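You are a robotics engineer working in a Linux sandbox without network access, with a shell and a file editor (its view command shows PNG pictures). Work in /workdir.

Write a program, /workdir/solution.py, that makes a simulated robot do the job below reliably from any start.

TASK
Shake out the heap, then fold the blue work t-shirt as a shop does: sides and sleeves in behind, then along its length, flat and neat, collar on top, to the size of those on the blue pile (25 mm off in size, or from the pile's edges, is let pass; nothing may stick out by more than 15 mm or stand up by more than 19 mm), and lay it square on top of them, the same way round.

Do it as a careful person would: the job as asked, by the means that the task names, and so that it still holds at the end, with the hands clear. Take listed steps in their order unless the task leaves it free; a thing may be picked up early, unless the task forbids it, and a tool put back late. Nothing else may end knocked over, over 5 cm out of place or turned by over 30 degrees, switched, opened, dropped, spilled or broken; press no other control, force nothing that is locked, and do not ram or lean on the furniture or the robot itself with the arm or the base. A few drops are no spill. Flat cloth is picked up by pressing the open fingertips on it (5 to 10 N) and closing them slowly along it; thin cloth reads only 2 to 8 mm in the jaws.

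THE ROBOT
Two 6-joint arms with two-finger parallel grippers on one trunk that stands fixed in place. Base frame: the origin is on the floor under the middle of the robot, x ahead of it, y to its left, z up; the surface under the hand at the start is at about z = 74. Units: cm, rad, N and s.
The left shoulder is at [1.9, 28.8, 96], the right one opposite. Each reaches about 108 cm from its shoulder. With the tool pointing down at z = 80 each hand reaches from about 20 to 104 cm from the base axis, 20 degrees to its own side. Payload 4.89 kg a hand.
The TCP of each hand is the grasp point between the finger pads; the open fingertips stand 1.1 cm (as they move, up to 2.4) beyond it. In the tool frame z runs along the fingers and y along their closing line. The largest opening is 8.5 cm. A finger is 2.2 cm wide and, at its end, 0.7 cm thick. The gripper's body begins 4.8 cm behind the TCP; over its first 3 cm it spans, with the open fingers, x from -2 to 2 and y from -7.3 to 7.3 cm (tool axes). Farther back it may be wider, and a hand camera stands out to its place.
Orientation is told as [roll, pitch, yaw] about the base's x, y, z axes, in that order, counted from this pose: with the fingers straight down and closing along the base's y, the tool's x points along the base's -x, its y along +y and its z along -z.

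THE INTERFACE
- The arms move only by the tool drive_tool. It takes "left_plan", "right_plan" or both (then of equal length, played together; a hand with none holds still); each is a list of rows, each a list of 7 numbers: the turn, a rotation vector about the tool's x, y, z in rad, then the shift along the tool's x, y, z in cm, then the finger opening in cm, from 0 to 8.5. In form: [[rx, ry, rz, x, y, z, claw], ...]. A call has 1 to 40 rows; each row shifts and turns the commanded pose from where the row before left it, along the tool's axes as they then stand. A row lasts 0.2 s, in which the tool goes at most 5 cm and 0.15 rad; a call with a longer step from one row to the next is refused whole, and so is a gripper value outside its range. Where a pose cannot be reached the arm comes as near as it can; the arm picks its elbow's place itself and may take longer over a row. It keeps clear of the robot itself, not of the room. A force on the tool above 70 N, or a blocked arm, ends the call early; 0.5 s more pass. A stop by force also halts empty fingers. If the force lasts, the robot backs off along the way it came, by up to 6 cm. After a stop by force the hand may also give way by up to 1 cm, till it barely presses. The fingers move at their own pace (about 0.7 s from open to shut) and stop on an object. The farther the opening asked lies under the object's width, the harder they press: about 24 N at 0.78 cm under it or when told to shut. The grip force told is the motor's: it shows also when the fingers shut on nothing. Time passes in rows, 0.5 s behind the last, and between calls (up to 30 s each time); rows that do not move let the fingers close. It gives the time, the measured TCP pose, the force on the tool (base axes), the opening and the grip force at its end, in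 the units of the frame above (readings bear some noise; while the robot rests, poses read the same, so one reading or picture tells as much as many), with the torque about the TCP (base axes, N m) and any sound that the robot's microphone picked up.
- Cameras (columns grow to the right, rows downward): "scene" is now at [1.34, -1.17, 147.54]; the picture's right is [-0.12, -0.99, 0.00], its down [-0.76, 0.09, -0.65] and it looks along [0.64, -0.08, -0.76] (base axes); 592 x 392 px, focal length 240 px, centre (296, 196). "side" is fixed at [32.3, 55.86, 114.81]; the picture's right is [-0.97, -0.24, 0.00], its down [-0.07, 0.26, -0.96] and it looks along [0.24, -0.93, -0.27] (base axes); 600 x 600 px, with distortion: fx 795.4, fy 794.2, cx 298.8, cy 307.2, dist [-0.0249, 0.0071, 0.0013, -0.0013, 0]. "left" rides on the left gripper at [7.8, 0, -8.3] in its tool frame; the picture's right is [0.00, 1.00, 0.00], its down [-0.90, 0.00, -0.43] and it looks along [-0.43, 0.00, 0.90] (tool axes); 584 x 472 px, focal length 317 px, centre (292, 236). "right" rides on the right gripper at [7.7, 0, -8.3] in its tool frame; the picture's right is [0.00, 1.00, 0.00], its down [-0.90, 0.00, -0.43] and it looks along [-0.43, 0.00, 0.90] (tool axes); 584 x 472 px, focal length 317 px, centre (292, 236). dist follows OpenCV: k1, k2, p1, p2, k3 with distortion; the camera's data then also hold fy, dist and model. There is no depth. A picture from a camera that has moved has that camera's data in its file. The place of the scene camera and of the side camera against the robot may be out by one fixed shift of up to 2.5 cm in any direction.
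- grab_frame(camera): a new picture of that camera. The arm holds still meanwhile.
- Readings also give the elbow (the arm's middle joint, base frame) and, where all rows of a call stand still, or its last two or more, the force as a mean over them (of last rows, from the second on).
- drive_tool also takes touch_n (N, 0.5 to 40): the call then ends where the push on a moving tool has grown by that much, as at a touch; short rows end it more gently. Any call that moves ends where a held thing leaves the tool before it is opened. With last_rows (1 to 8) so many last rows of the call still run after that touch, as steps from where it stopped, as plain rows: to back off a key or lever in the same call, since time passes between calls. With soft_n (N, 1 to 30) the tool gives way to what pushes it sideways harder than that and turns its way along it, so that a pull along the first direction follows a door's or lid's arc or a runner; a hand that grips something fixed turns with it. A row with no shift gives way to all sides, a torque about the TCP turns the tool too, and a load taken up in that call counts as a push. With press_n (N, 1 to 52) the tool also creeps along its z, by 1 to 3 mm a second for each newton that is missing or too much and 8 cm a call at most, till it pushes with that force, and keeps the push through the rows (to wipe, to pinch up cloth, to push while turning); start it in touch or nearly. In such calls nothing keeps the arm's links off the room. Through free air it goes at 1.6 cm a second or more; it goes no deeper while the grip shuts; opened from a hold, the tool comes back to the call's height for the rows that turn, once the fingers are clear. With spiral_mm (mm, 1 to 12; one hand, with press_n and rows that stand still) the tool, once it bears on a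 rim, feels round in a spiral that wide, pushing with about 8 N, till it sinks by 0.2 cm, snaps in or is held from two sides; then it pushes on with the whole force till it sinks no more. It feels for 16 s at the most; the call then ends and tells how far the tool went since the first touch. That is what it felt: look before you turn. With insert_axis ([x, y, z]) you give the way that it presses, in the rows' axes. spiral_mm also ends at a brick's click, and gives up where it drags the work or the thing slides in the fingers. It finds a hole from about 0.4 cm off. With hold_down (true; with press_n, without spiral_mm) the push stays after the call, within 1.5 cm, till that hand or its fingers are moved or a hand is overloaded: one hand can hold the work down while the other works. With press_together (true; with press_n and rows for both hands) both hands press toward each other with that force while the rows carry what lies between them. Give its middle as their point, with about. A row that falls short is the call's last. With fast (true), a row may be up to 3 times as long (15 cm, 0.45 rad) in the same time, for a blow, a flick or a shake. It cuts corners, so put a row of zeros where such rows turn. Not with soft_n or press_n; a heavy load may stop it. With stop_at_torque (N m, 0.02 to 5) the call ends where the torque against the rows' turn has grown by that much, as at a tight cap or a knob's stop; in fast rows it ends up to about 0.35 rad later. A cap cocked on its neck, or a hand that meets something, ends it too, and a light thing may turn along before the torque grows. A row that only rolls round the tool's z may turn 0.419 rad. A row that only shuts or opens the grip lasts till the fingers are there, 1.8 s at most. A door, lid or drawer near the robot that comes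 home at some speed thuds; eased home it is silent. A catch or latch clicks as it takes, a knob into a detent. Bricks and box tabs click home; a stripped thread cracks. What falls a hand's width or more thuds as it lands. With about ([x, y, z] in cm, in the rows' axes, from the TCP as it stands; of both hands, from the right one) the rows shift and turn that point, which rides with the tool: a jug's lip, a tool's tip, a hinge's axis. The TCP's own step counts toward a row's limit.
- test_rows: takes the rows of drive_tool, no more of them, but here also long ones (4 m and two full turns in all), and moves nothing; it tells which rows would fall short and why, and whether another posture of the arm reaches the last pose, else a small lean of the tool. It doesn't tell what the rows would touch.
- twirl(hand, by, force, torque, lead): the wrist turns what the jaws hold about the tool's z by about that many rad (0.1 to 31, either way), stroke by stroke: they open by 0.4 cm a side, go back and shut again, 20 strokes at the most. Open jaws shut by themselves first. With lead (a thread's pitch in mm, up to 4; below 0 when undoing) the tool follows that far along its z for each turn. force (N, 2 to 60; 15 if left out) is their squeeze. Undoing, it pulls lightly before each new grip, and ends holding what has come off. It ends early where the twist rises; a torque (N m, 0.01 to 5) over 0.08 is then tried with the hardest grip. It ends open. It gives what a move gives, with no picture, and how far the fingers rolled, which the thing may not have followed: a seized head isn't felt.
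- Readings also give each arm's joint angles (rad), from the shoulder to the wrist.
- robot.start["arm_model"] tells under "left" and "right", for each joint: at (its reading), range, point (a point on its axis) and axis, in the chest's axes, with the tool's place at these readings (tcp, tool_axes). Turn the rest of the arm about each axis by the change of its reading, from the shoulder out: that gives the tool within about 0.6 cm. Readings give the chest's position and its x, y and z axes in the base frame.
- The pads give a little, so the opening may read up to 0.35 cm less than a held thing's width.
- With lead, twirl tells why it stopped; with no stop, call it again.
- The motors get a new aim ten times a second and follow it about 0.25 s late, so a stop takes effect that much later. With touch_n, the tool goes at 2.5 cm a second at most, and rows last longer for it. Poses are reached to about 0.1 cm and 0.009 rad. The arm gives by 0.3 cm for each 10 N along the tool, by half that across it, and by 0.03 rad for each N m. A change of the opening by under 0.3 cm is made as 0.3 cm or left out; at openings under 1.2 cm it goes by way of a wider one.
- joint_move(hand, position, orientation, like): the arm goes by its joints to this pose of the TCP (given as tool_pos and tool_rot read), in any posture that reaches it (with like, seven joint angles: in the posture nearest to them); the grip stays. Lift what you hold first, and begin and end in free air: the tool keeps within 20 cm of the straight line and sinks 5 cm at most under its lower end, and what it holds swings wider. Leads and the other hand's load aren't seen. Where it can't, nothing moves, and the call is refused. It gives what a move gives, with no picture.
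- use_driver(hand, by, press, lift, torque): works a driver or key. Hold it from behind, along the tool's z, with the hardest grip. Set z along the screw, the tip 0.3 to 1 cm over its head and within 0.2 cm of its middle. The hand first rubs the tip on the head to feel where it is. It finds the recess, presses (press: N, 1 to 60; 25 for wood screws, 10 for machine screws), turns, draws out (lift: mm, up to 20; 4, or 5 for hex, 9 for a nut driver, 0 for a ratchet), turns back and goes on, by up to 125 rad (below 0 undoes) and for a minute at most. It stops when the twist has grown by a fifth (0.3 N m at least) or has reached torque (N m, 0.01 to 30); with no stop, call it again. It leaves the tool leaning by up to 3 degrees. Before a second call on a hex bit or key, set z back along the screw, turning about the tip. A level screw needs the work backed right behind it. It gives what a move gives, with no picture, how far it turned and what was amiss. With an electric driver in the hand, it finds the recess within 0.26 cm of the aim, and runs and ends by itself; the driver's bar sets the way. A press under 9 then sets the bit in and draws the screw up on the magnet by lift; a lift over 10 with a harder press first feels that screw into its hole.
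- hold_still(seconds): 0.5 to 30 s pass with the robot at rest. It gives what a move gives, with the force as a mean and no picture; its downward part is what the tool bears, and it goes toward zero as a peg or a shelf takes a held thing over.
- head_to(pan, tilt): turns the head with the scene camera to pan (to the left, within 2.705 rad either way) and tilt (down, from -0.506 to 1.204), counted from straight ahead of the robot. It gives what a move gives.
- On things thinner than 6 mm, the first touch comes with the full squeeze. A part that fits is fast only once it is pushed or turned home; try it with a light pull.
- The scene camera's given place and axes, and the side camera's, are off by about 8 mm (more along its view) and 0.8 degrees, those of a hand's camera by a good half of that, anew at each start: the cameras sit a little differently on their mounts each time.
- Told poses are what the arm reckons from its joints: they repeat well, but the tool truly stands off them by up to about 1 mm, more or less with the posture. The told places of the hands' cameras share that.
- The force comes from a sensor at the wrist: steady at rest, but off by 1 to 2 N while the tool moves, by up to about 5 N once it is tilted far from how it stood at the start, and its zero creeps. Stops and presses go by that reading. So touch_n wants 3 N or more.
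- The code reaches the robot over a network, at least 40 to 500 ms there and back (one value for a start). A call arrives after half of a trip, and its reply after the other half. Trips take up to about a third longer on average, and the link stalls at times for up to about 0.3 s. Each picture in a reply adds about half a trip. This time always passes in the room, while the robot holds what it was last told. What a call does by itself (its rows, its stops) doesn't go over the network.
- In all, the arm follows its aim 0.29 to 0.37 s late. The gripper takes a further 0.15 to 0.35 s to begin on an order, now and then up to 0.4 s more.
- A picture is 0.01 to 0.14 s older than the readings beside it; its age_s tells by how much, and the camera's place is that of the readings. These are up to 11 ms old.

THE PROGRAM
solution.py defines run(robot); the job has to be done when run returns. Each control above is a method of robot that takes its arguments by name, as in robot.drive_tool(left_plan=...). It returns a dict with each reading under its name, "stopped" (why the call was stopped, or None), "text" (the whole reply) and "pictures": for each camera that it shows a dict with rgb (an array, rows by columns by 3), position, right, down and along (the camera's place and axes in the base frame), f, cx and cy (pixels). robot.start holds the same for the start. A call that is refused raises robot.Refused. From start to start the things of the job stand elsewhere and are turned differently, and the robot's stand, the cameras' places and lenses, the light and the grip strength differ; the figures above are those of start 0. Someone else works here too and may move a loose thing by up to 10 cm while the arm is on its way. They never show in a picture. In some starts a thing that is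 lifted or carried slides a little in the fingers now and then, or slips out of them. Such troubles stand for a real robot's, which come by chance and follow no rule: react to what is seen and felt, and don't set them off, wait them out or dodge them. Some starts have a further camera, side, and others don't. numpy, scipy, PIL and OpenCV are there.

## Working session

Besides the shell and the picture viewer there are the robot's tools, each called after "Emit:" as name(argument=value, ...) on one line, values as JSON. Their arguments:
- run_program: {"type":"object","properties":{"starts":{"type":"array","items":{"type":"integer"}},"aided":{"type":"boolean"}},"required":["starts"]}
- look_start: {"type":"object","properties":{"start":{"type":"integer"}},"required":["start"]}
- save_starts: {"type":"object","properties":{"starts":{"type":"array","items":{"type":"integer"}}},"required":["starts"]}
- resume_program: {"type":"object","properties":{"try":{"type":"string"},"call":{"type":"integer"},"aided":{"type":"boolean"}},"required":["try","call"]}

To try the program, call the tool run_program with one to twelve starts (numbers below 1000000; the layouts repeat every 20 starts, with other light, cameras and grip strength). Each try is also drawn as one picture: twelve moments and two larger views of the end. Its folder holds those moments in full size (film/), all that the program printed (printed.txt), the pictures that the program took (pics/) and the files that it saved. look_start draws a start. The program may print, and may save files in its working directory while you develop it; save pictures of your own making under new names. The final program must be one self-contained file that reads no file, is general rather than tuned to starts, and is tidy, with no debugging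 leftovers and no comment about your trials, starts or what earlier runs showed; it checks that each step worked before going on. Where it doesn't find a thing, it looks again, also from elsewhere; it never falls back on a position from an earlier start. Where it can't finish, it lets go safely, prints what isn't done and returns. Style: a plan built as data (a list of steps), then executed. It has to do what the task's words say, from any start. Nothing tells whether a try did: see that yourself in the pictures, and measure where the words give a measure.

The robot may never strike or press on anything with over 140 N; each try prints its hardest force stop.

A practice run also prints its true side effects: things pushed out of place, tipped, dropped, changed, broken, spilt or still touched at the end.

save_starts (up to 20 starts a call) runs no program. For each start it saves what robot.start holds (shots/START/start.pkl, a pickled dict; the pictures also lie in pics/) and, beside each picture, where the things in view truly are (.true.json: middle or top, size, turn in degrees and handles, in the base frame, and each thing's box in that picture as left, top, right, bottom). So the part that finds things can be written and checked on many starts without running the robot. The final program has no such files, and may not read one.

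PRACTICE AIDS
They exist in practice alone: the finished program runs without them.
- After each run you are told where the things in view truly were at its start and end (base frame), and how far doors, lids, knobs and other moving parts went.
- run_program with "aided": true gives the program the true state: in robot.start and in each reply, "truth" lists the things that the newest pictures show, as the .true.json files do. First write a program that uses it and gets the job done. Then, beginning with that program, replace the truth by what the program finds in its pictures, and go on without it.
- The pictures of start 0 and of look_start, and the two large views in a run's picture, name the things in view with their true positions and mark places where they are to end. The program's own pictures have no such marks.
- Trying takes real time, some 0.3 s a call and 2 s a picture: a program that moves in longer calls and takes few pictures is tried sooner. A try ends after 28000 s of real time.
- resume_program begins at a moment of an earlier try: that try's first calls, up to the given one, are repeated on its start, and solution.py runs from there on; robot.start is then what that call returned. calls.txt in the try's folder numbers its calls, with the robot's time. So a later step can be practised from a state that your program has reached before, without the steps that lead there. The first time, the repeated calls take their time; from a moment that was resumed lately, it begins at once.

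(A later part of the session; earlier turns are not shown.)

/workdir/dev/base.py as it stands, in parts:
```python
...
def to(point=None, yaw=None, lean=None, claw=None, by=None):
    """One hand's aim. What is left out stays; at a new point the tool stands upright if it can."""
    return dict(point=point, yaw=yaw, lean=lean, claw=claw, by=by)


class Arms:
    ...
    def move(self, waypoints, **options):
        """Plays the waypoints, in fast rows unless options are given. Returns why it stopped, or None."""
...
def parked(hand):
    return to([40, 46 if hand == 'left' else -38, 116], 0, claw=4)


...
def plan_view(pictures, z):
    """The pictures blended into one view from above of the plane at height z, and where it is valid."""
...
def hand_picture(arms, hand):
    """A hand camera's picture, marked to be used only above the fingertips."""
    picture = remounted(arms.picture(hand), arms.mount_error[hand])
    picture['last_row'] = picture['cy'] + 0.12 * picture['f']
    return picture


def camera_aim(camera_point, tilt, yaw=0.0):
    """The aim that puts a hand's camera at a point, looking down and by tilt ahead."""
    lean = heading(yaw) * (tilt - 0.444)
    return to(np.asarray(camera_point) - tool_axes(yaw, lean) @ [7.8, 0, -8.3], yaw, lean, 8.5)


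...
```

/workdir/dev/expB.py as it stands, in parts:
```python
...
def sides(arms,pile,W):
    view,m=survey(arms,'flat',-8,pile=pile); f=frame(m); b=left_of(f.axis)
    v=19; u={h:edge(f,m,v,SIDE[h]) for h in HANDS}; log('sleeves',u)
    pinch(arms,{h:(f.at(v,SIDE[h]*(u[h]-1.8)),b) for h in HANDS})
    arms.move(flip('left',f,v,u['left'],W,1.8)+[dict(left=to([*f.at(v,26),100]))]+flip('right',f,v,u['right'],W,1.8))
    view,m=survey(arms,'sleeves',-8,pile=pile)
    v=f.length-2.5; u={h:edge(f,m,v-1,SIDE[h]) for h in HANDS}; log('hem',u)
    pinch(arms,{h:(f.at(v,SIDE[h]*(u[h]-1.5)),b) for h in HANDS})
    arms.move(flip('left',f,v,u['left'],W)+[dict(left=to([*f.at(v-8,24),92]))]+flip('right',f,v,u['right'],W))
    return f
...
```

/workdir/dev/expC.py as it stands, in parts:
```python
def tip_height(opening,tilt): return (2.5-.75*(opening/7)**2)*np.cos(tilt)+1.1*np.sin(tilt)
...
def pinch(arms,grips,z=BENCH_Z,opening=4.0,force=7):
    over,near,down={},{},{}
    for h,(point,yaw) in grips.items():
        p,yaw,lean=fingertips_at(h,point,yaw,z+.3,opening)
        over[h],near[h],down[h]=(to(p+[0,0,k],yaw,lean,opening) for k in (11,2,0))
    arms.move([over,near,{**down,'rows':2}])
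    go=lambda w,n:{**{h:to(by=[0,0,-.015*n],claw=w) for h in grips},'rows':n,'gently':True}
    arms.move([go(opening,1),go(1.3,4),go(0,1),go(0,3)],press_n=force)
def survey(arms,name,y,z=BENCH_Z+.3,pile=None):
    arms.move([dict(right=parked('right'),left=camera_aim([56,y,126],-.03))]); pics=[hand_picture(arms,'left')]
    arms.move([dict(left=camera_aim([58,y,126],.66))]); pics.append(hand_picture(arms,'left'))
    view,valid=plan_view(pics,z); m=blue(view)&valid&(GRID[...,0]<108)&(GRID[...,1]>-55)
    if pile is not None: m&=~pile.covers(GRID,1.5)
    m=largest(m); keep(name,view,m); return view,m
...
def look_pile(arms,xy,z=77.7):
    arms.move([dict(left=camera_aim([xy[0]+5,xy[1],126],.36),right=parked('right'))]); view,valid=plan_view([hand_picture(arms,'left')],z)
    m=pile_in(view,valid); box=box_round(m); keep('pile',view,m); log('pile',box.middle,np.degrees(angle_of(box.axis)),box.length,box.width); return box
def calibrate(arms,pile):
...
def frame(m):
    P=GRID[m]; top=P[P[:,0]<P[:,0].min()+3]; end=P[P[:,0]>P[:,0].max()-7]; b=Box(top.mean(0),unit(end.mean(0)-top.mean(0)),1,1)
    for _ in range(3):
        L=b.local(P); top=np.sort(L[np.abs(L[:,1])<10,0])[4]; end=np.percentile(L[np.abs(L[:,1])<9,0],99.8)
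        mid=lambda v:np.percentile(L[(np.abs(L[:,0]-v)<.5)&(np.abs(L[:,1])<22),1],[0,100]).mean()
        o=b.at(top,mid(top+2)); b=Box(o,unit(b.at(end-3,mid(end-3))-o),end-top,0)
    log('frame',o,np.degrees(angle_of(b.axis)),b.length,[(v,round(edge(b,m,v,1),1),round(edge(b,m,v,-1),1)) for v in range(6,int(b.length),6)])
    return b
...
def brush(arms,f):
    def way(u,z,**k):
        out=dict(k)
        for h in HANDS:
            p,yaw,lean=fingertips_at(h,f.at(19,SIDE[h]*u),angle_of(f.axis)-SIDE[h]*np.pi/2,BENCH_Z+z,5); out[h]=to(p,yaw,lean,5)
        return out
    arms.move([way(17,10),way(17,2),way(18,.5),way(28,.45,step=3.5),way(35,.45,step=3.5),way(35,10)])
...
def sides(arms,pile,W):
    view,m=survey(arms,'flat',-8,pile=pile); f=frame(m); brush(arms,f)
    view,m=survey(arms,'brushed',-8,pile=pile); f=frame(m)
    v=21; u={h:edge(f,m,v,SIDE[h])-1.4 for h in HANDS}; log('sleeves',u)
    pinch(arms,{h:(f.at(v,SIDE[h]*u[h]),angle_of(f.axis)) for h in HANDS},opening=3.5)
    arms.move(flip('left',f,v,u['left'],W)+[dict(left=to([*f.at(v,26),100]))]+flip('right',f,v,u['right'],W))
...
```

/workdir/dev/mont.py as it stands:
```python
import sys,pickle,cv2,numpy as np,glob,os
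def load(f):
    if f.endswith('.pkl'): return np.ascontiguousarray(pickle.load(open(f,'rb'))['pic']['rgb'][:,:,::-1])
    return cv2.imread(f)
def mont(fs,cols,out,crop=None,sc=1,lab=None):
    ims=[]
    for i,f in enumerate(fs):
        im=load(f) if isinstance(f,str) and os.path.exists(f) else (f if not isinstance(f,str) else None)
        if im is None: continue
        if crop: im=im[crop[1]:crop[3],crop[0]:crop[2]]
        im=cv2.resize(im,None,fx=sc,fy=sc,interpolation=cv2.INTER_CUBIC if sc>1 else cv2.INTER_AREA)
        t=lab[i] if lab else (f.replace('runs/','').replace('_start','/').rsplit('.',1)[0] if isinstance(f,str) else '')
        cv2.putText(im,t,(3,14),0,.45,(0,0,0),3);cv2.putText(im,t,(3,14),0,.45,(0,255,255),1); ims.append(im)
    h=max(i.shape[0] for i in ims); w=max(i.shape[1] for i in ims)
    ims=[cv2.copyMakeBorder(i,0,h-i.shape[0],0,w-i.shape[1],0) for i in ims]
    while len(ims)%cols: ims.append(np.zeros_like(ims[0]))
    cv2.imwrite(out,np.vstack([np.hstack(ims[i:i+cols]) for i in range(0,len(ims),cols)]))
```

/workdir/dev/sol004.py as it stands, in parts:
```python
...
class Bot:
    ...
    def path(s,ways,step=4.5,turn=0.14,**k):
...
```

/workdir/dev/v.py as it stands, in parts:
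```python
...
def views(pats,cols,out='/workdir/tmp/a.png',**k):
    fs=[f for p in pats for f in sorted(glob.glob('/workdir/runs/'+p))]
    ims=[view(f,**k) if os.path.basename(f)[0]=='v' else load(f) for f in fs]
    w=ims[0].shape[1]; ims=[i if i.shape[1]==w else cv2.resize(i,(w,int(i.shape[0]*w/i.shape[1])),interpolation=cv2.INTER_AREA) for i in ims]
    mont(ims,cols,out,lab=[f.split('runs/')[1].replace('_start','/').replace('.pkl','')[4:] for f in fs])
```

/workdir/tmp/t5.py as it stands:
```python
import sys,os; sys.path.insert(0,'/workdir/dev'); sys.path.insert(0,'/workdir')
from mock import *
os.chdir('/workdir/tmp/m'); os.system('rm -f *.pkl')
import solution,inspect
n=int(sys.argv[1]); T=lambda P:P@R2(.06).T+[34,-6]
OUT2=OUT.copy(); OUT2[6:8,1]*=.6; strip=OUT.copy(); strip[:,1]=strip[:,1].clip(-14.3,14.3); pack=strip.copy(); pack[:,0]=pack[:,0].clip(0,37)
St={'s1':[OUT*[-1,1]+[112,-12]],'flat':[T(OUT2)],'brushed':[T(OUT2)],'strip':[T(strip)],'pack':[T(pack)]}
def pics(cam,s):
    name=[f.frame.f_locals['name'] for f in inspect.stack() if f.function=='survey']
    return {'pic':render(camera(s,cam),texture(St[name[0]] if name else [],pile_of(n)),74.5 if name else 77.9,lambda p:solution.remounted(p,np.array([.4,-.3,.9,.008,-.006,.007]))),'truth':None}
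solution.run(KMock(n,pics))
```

View /workdir/tmp/a.png

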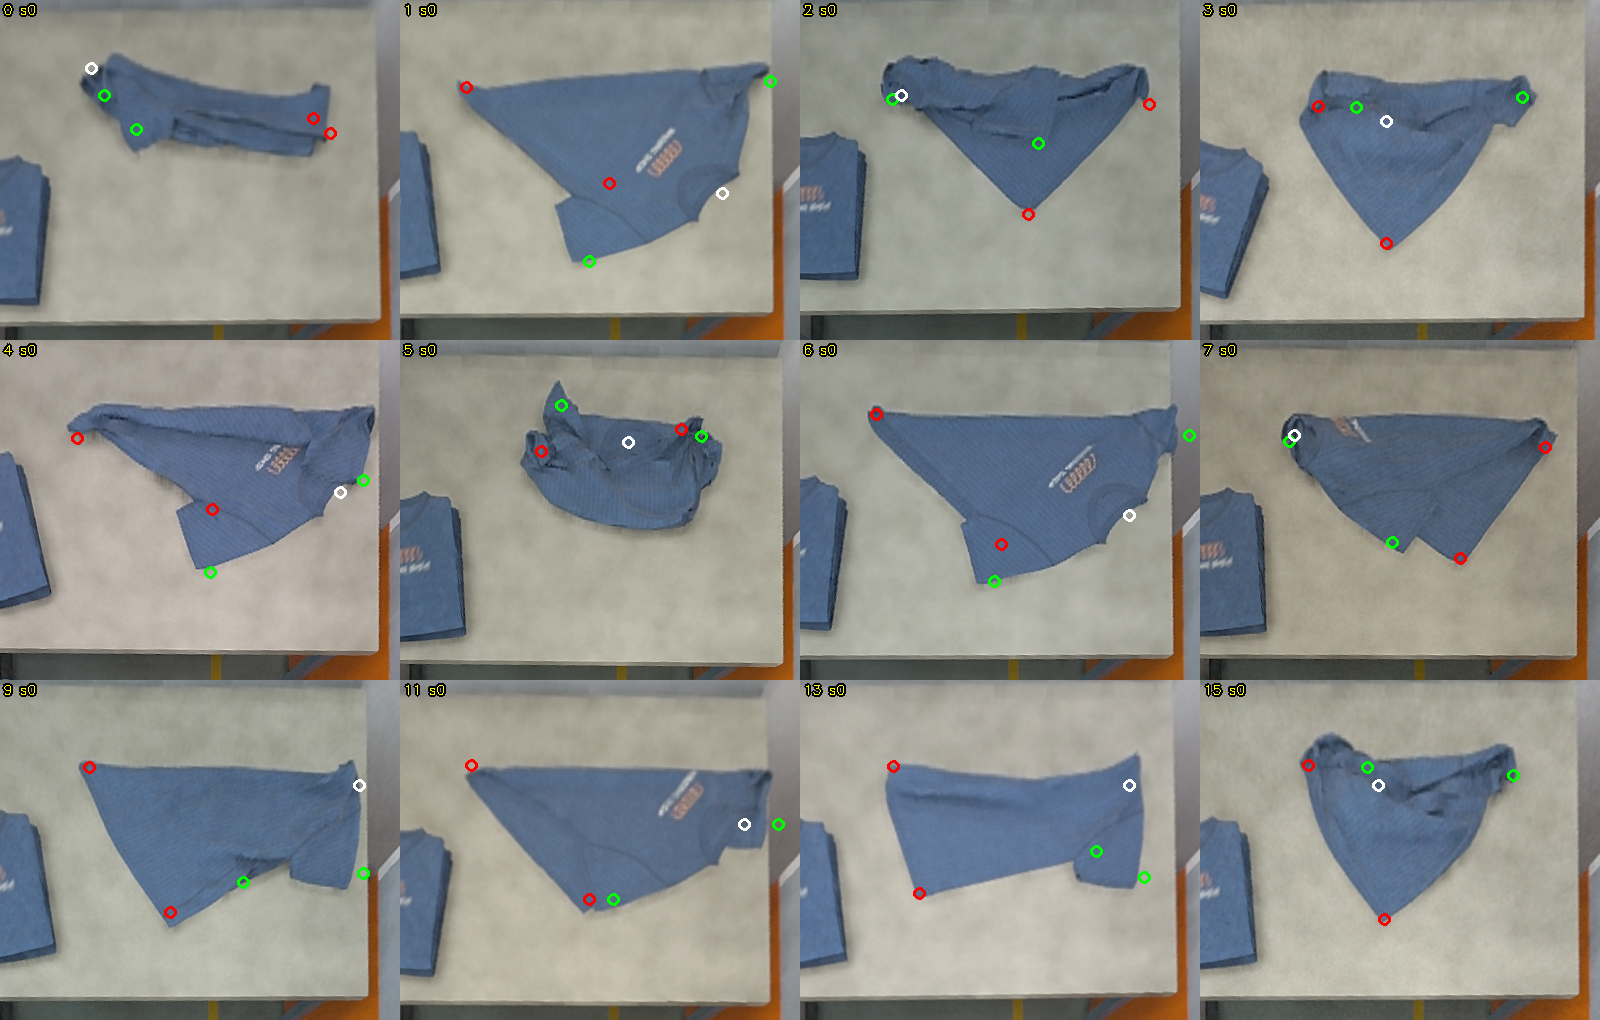

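```bash
cd /workdir && python - <<'EOF'
s=open('dev/expC.py').read()
s=s.replace("""    go=lambda w,n:{**{h:to(by=[0,0,-.015*n],claw=w) for h in grips},'rows':n,'gently':True}
    arms.move([go(opening,1),go(1.3,4),go(0,1),go(0,3)],press_n=force)
""","""    arms.move([{h:to() for h in grips}],press_n=force-1)
    go=lambda dz,w,n:{**{h:to(by=[0,0,dz],claw=w) for h in grips},'rows':n,'gently':True}
    dz=tip_height(0,0)-tip_height(opening,0)
    arms.move([go(dz*.1,opening*.8,1),go(dz*.7,1.3,4),go(dz*.2,0,1),go(0,0,2)],fast=False)
""")
s=s.replace("""    arms.move([dict(left=camera_aim([xy[0]+5,xy[1],126],.36),right=parked('right'))]); view,valid=plan_view([hand_picture(arms,'left')],z)
""","""    pics=[]
    for dx,tilt in ((0,.05),(2,.5)):
        arms.move([dict(left=camera_aim([xy[0]+dx,xy[1],124],tilt),right=parked('right'))]); pics.append(hand_picture(arms,'left'))
    view,valid=plan_view(pics,z)
""")
s=s.replace("""f=frame(m); brush(arms,f)
    view,m=survey(arms,'brushed',-8,pile=pile); f=frame(m)
""","""f=frame(m)
""")
s=s.replace("v=21; u=","v=19; u=")
open('dev/expC.py','w').write(s)
EOF
cat dev/base.py dev/hooks.py dev/expC.py > solution.py; python tmp/t5.py 4; cat tmp/m/log.txt | grep -v '^#'
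```

```text
pile [60.49, 44.23] 15.5 37.57 29.33
calib [[62.24, 43.95], [62.62, 44.1], [62.34, 44.79], [61.76, 44.07], [62.11, 43.78], [61.35, 44.26], [61.86, 43.93]] [0.36, -0.29, 0.85] [0.46, -0.29, 0.35] [61.99, 44.24, 77.95] [0.09, -0.05, -0.03, -0.16, -0.03, 0.07, 0.08, 0.06, -0.06, -0.12, -0.09, -0.04, 0.01, 0.12]
pile [59.99, 44.35] 16.5 37.37 28.79
hem [43.0, 11.75] [43.0, -36.0]
taut 50.77
line -12.5 0.2
frame [33.91, -6.25] 3.49 68.97 [(6, 20.6, 20.5), (12, 29.5, 30.8), (18, 29.9, 33.9), (24, 31.1, 31.0), (30, 23.5, 23.3), (36, 22.1, 21.9), (42, 20.7, 20.5), (48, 19.4, 19.1), (54, 17.8, 17.8), (60, 16.4, 16.2), (66, 15.1, 15.0)]
sleeves {'left': 28.76660436273275, 'right': 32.01350634680143}
frame [34.19, -6.14] 3.42 68.25 [(6, 13.8, 13.8), (12, 14.0, 14.1), (18, 14.1, 14.0), (24, 14.0, 14.1), (30, 14.1, 14.1), (36, 14.0, 14.0), (42, 14.1, 14.1), (48, 14.1, 14.0), (54, 14.0, 14.1), (60, 14.1, 14.0), (66, 14.0, 14.0)]
pack [52.87, -5.09] 3.42 35.8 28.22
len 36.43 {'left': 11.468911986858878, 'right': 11.471606008420423}
pile [60.03, 44.39] 16.5 36.36 27.84
```

Emit:
resume_program(try="004_start4", call=30, aided=true)

```text
start 4: the program ran to its end; ended at 224 s after 75 calls; force stops 1, the hardest at 84 N; side effects: none; picture: runs/009_start4/film.png
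truly, at the start (base frame, cm): blue work t-shirt middle [59.4, -6.6, 78.6], its own corners (two of the hem, then the upper outer ends) [[69.2, -10.9, 74.2], [66.0, -9.0, 74.1], [69.0, -2.7, 77.0], [69.0, -4.1, 74.4]], the middle of its top edge [53.6, -4.5, 81.9], 12% lying open
truly, at the end (base frame, cm): blue work t-shirt middle [56.5, 46.8, 78.6], its own corners (two of the hem, then the upper outer ends) [[59.3, 40.5, 78.1], [51.0, 63.2, 74.2], [64.6, 57.3, 81.9], [58.4, 21.8, 76.0]], the middle of its top edge [66.9, 37.7, 80.7], 33% lying open; folded work t-shirt middle [60.1, 44.4, 76.9], turned -74.0 degrees; folded work t-shirt middle [60.5, 43.9, 74.9], turned -77.0 degrees
```

```bash
cd /workdir && grep -v 'pic left$' runs/009_start4/log.txt | cut -c1-260 | tail -n +12; python -c "
import sys; sys.path.insert(0,'dev')
from v import *
views(['009*/v*'],4)"
```

```text
#19 t=100.6 dt=2.2 n=5 real=2 | l [61.1,33.8,112.7] w=8.53 F=[-0.4,-0.3,-0.1] | r [40.0,-38.1,116.0] w=4.08 F=[0.7,0.6,0.2] 
calib [[61.4, 45.19], [61.21, 45.21], [61.14, 44.65], [61.4, 45.02], [61.88, 44.71], [61.6, 45.06]] [-0.15, 0.27, -0.5] [-0.05, -0.14, 0.07] [61.48, 44.98, 77.45] [-0.12, -0.02, 0.07, -0.2, -0.15, 0.17, 0.3, -0.08, -0.17, 0.23, 0.07, -0.07]
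#21 t=102.8 dt=2.2 n=5 real=2 | l [63.4,44.2,113.3] w=8.53 F=[-0.7,0.0,-0.5] | r [40.0,-38.0,116.0] w=4.08 F=[0.3,0.2,-0.4] 
#23 t=104.5 dt=1.7 n=2 real=2 | l [69.5,44.1,116.1] w=8.53 F=[-0.3,-0.2,0.5] | r [40.0,-38.0,116.0] w=4.08 F=[0.2,0.3,0.0] 
pile [59.54, 43.9] 15.5 33.85 27.1
#25 t=108.0 dt=3.5 n=6 real=3 | l [59.2,-11.9,115.2] w=8.53 F=[-0.5,-0.1,-0.4] | r [40.0,-37.9,116.0] w=4.08 F=[0.4,0.2,-0.3] 
#27 t=110.5 dt=2.5 n=2 real=2 | l [67.3,-12.0,119.5] w=8.53 F=[0.4,-0.2,0.2] | r [40.0,-37.9,116.0] w=4.08 F=[0.3,0.1,-0.3] 
hem [50.75, 9.0] [50.75, -39.25]
#29 t=114.5 dt=4.0 n=13 real=9 | l [51.5,7.6,76.6] w=4.0 F=[0.3,0.1,0.6] | r [51.4,-37.9,76.5] w=4.08 F=[0.0,0.4,1.0] 
#30 t=115.5 dt=1.0 n=1 real=8 | l [51.5,7.6,76.5] w=4.0 F=[-0.1,0.2,3.4] | r [51.5,-37.9,76.5] w=4.08 F=[-0.1,0.1,2.4] 
#31 t=123.8 dt=8.3 n=8 real=74 | l [51.5,7.5,76.7] w=0.4 F=[0.1,-0.9,2.8] | r [51.5,-37.9,76.7] w=0.25 F=[0.3,1.0,0.9] 
#32 pic right [77.1,[[51.3,-37.8,74.2],[50.8,7.6,74.1],[96.9,18.2,75.9],[94.7,-46.5,75.7]],[86.3,-16.3,74.6],0.74]
#33 t=126.5 dt=2.7 n=7 real=30 | l [45.9,15.8,149.9] w=0.4 F=[0.6,-0.4,-0.6] | r [46.0,-23.7,149.8] w=0.25 F=[0.4,1.4,-0.9] 
#34 t=129.3 dt=2.8 n=6 real=23 | l [45.8,19.7,150.0] w=0.4 F=[0.7,-3.0,-0.3] | r [46.0,-27.6,149.8] w=0.25 F=[0.4,4.1,-0.7] stopped in row 5 (right hand): the force on the tool changed by as much as was asked; the commanded pose now l
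taut 46.11
#35 pic scene [148.8,[[46.7,-27.0,147.5],[46.4,18.2,147.8],[44.7,19.3,91.9],[44.4,-29.0,92.7]],[47.6,-5.7,83.3],0.09]
line -11.5 0.18
#36 t=135.3 dt=6.0 n=23 real=116 | l [95.7,20.1,77.4] w=0.35 F=[0.4,-2.7,0.3] | r [103.9,-25.8,77.7] w=0.25 F=[-0.8,3.7,0.6] 
#37 pic scene [76.7,[[105.4,-25.6,75.7],[97.2,20.1,75.2],[42.7,16.2,76.5],[51.8,-36.0,75.2]],[37.6,-16.3,74.2],0.93]
#38 t=143.6 dt=8.3 n=26 real=60 | l [83.7,18.6,91.9] w=3.48 F=[0.1,-0.2,0.2] | r [92.3,-28.8,91.9] w=3.52 F=[0.3,0.5,0.2] 
#39 t=146.7 dt=3.1 n=6 real=5 | l [59.3,-8.2,114.9] w=8.53 F=[-0.6,0.2,-0.6] | r [40.2,-37.8,116.3] w=4.05 F=[0.2,0.7,-0.2] 
#40 pic left [76.6,[[102.7,-8.5,74.6],[100.8,1.7,74.7],[48.1,15.8,76.5],[54.3,-35.7,75.1]],[39.2,-15.9,74.2],0.77]
#41 t=149.2 dt=2.5 n=2 real=3 | l [67.4,-8.0,119.6] w=8.53 F=[0.5,-0.6,0.2] | r [40.2,-37.8,116.3] w=4.05 F=[0.1,0.8,-0.4] 
frame [36.55, -11.31] 5.99 68.02 [(6, 18.5, 21.3), (12, 25.8, 29.4), (18, 26.4, 31.7), (24, 22.5, 29.3), (30, 17.0, 26.6), (36, 16.4, 22.6), (42, 16.3, 20.6), (48, 15.6, 18.8), (54, 15.3, 17.1), (60, 14.6, 15.2), (66, 14.0, 13.4)]
sleeves {'left': 24.14501396001892, 'right': 29.898741215429265}
#43 t=152.9 dt=3.7 n=7 real=17 | l [53.0,14.7,76.7] w=3.55 F=[-0.7,-0.3,3.3] | r [58.6,-39.0,76.7] w=3.52 F=[1.2,-0.4,3.0] 
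#44 t=154.0 dt=1.1 n=1 real=10 | l [53.0,14.6,76.6] w=3.55 F=[-0.6,0.3,4.4] | r [58.7,-39.0,76.7] w=3.52 F=[0.6,-0.4,4.4] 
#45 t=163.1 dt=9.1 n=8 real=95 | l [53.0,14.6,76.8] w=0.47 F=[0.8,-0.3,2.6] | r [58.7,-39.1,76.9] w=0.47 F=[-0.1,0.0,3.2] 
#46 t=169.8 dt=6.7 n=24 real=55 | l [52.8,16.4,99.9] w=2.45 F=[0.0,0.0,-0.1] | r [55.1,-6.4,80.1] w=2.55 F=[-1.5,-1.6,-0.7]  right hand out of reach, approached as far as the arm can: row 24 (row 24: the arm would meet the other arm; short by 6.7 cm and 0.0 ra
#47 t=171.6 dt=1.8 n=5 real=9 | l [52.9,16.6,99.7] w=8.15 F=[-1.6,25.2,-9.2] | r [55.0,-7.0,81.0] w=4.05 F=[-1.1,-1.5,-0.4]  left hand out of reach, approached as far as the arm can: row 1 (row 1: the arm would meet the other arm; short by 5.3 cm and 0.052 rad
#48 pic left [78.8,[[102.4,-8.8,74.6],[100.8,1.7,74.7],[50.1,-3.0,77.7],[52.3,-12.8,74.5]],[39.4,-16.0,74.2],0.59]
#49 t=172.9 dt=1.3 n=4 real=2 | l [53.6,16.2,100.1] w=8.32 F=[-2.0,12.4,-7.0] | r [55.4,-7.3,81.2] w=4.05 F=[-1.2,-1.2,0.0] stopped in row 2 (left hand): the force on the tool passed its limit at 84 N (the readings are from after the 
frame [40.22, -4.2] 8.46 29.52 [(6, 8.5, 9.9), (12, 8.5, 13.0), (18, 8.1, 8.3), (24, 8.9, 6.5)]
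#51 t=175.5 dt=2.6 n=6 real=6 | l [67.4,7.0,76.9] w=4.47 F=[-0.2,-0.5,0.5] | r [68.7,-7.8,76.6] w=4.55 F=[0.2,0.3,0.2] 
#52 t=176.5 dt=1.0 n=1 real=9 | l [67.5,7.0,76.7] w=4.47 F=[-0.2,-0.1,0.5] | r [68.7,-7.9,76.4] w=4.55 F=[0.0,0.6,2.2] 
#53 t=184.5 dt=8.0 n=8 real=98 | l [67.5,7.0,77.0] w=0.45 F=[0.3,-1.1,2.5] | r [68.8,-7.9,76.7] w=0.4 F=[0.4,0.5,2.8] 
#54 t=188.7 dt=4.2 n=13 real=56 | l [44.0,3.8,78.1] w=0.35 F=[0.3,-8.1,0.5] | r [46.2,-10.6,78.1] w=0.35 F=[1.4,8.0,2.0] 
#55 pic scene [80.4,[[72.5,-6.0,74.6],[67.6,2.5,74.6],[48.3,1.0,74.5],[54.2,-10.6,74.6]],[42.6,-13.6,74.2],0.26]
#56 t=191.9 dt=3.2 n=4 real=35 | l [43.7,6.4,88.3] w=4.55 F=[0.3,0.2,-1.0] | r [46.6,-13.2,88.3] w=4.47 F=[0.4,0.1,0.1] 
#57 t=194.8 dt=2.9 n=10 real=4 | l [59.1,-8.1,115.0] w=8.53 F=[-0.5,0.0,-0.6] | r [40.2,-38.0,116.0] w=4.0 F=[-0.2,0.3,-0.5] 
#58 pic left [80.2,[[71.4,-6.4,74.6],[66.6,2.3,75.0],[47.5,-0.4,74.5],[54.4,-11.3,74.6]],[43.0,-15.1,74.2],0.27]
#59 t=196.3 dt=1.5 n=2 real=2 | l [67.5,-8.0,119.5] w=8.53 F=[0.7,-0.2,-0.1] | r [40.2,-38.0,116.0] w=4.0 F=[0.2,0.5,-0.6] 
pack [56.24, -5.75] 20.46 32.18 30.69
len 33.41 {'left': 8.07049978906474, 'right': 19.038458551362687}
#61 t=200.2 dt=3.9 n=13 real=12 | l [45.3,4.6,77.0] w=6.08 F=[0.7,0.1,6.1] | r [48.9,-22.1,76.9] w=6.0 F=[0.6,0.2,0.3] 
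#62 t=201.3 dt=1.1 n=1 real=12 | l [45.3,4.5,77.0] w=6.08 F=[0.7,-0.4,6.7] | r [48.9,-22.2,76.7] w=6.0 F=[0.0,-0.4,0.4] 
#63 t=204.7 dt=3.4 n=8 real=42 | l [45.3,4.6,77.6] w=0.8 F=[0.1,-1.9,5.4] | r [48.9,-22.2,77.2] w=0.4 F=[0.1,0.7,-0.3] 
#64 t=207.4 dt=2.7 n=9 real=39 | l [61.4,12.6,112.5] w=0.75 F=[0.3,-0.6,-1.0] | r [65.5,-14.2,112.7] w=0.35 F=[0.4,0.6,-1.2] 
#65 pic scene [112.8,[[65.1,21.3,76.5],[64.5,19.8,92.2],[57.2,11.5,108.9],[63.1,-24.1,91.7]],[61.3,-8.0,102.0],0.14]
#66 t=213.4 dt=6.0 n=24 real=80 | l [66.1,59.8,81.8] w=0.72 F=[-2.4,-0.5,3.5] | r [73.6,33.6,81.6] w=0.35 F=[0.6,2.9,0.7] 
#67 pic scene [83.3,[[59.3,40.5,78.1],[51.2,63.1,74.6],[64.6,56.8,81.5],[58.4,21.8,76.0]],[67.2,37.5,81.0],0.32]
#69 t=217.2 dt=3.8 n=5 real=43 | l [62.3,62.6,94.2] w=4.53 F=[0.8,-1.0,-0.1] | r [71.3,30.6,94.0] w=4.47 F=[0.9,2.8,0.1] 
#70 t=219.8 dt=2.6 n=8 real=9 | l [63.5,43.9,113.4] w=8.53 F=[-0.5,0.3,0.1] | r [40.1,-38.0,116.0] w=3.95 F=[0.3,0.6,-0.2] 
#71 pic left [83.4,[[59.3,40.5,78.1],[51.0,63.2,74.2],[64.6,57.3,81.9],[58.4,21.8,76.0]],[66.9,37.7,80.7],0.33]
#72 t=221.4 dt=1.6 n=2 real=2 | l [69.8,44.0,116.1] w=8.53 F=[0.6,0.1,-0.5] | r [40.1,-38.0,116.0] w=3.95 F=[0.4,0.5,-0.1] 
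pile [58.13, 44.63] 20.5 34.97 39.62
#74 t=223.8 dt=2.4 n=6 real=3 | l [59.8,11.3,90.6] w=8.53 F=[0.5,-0.6,0.4] | r [40.1,-38.1,116.0] w=3.95 F=[0.3,0.5,0.0] 
```

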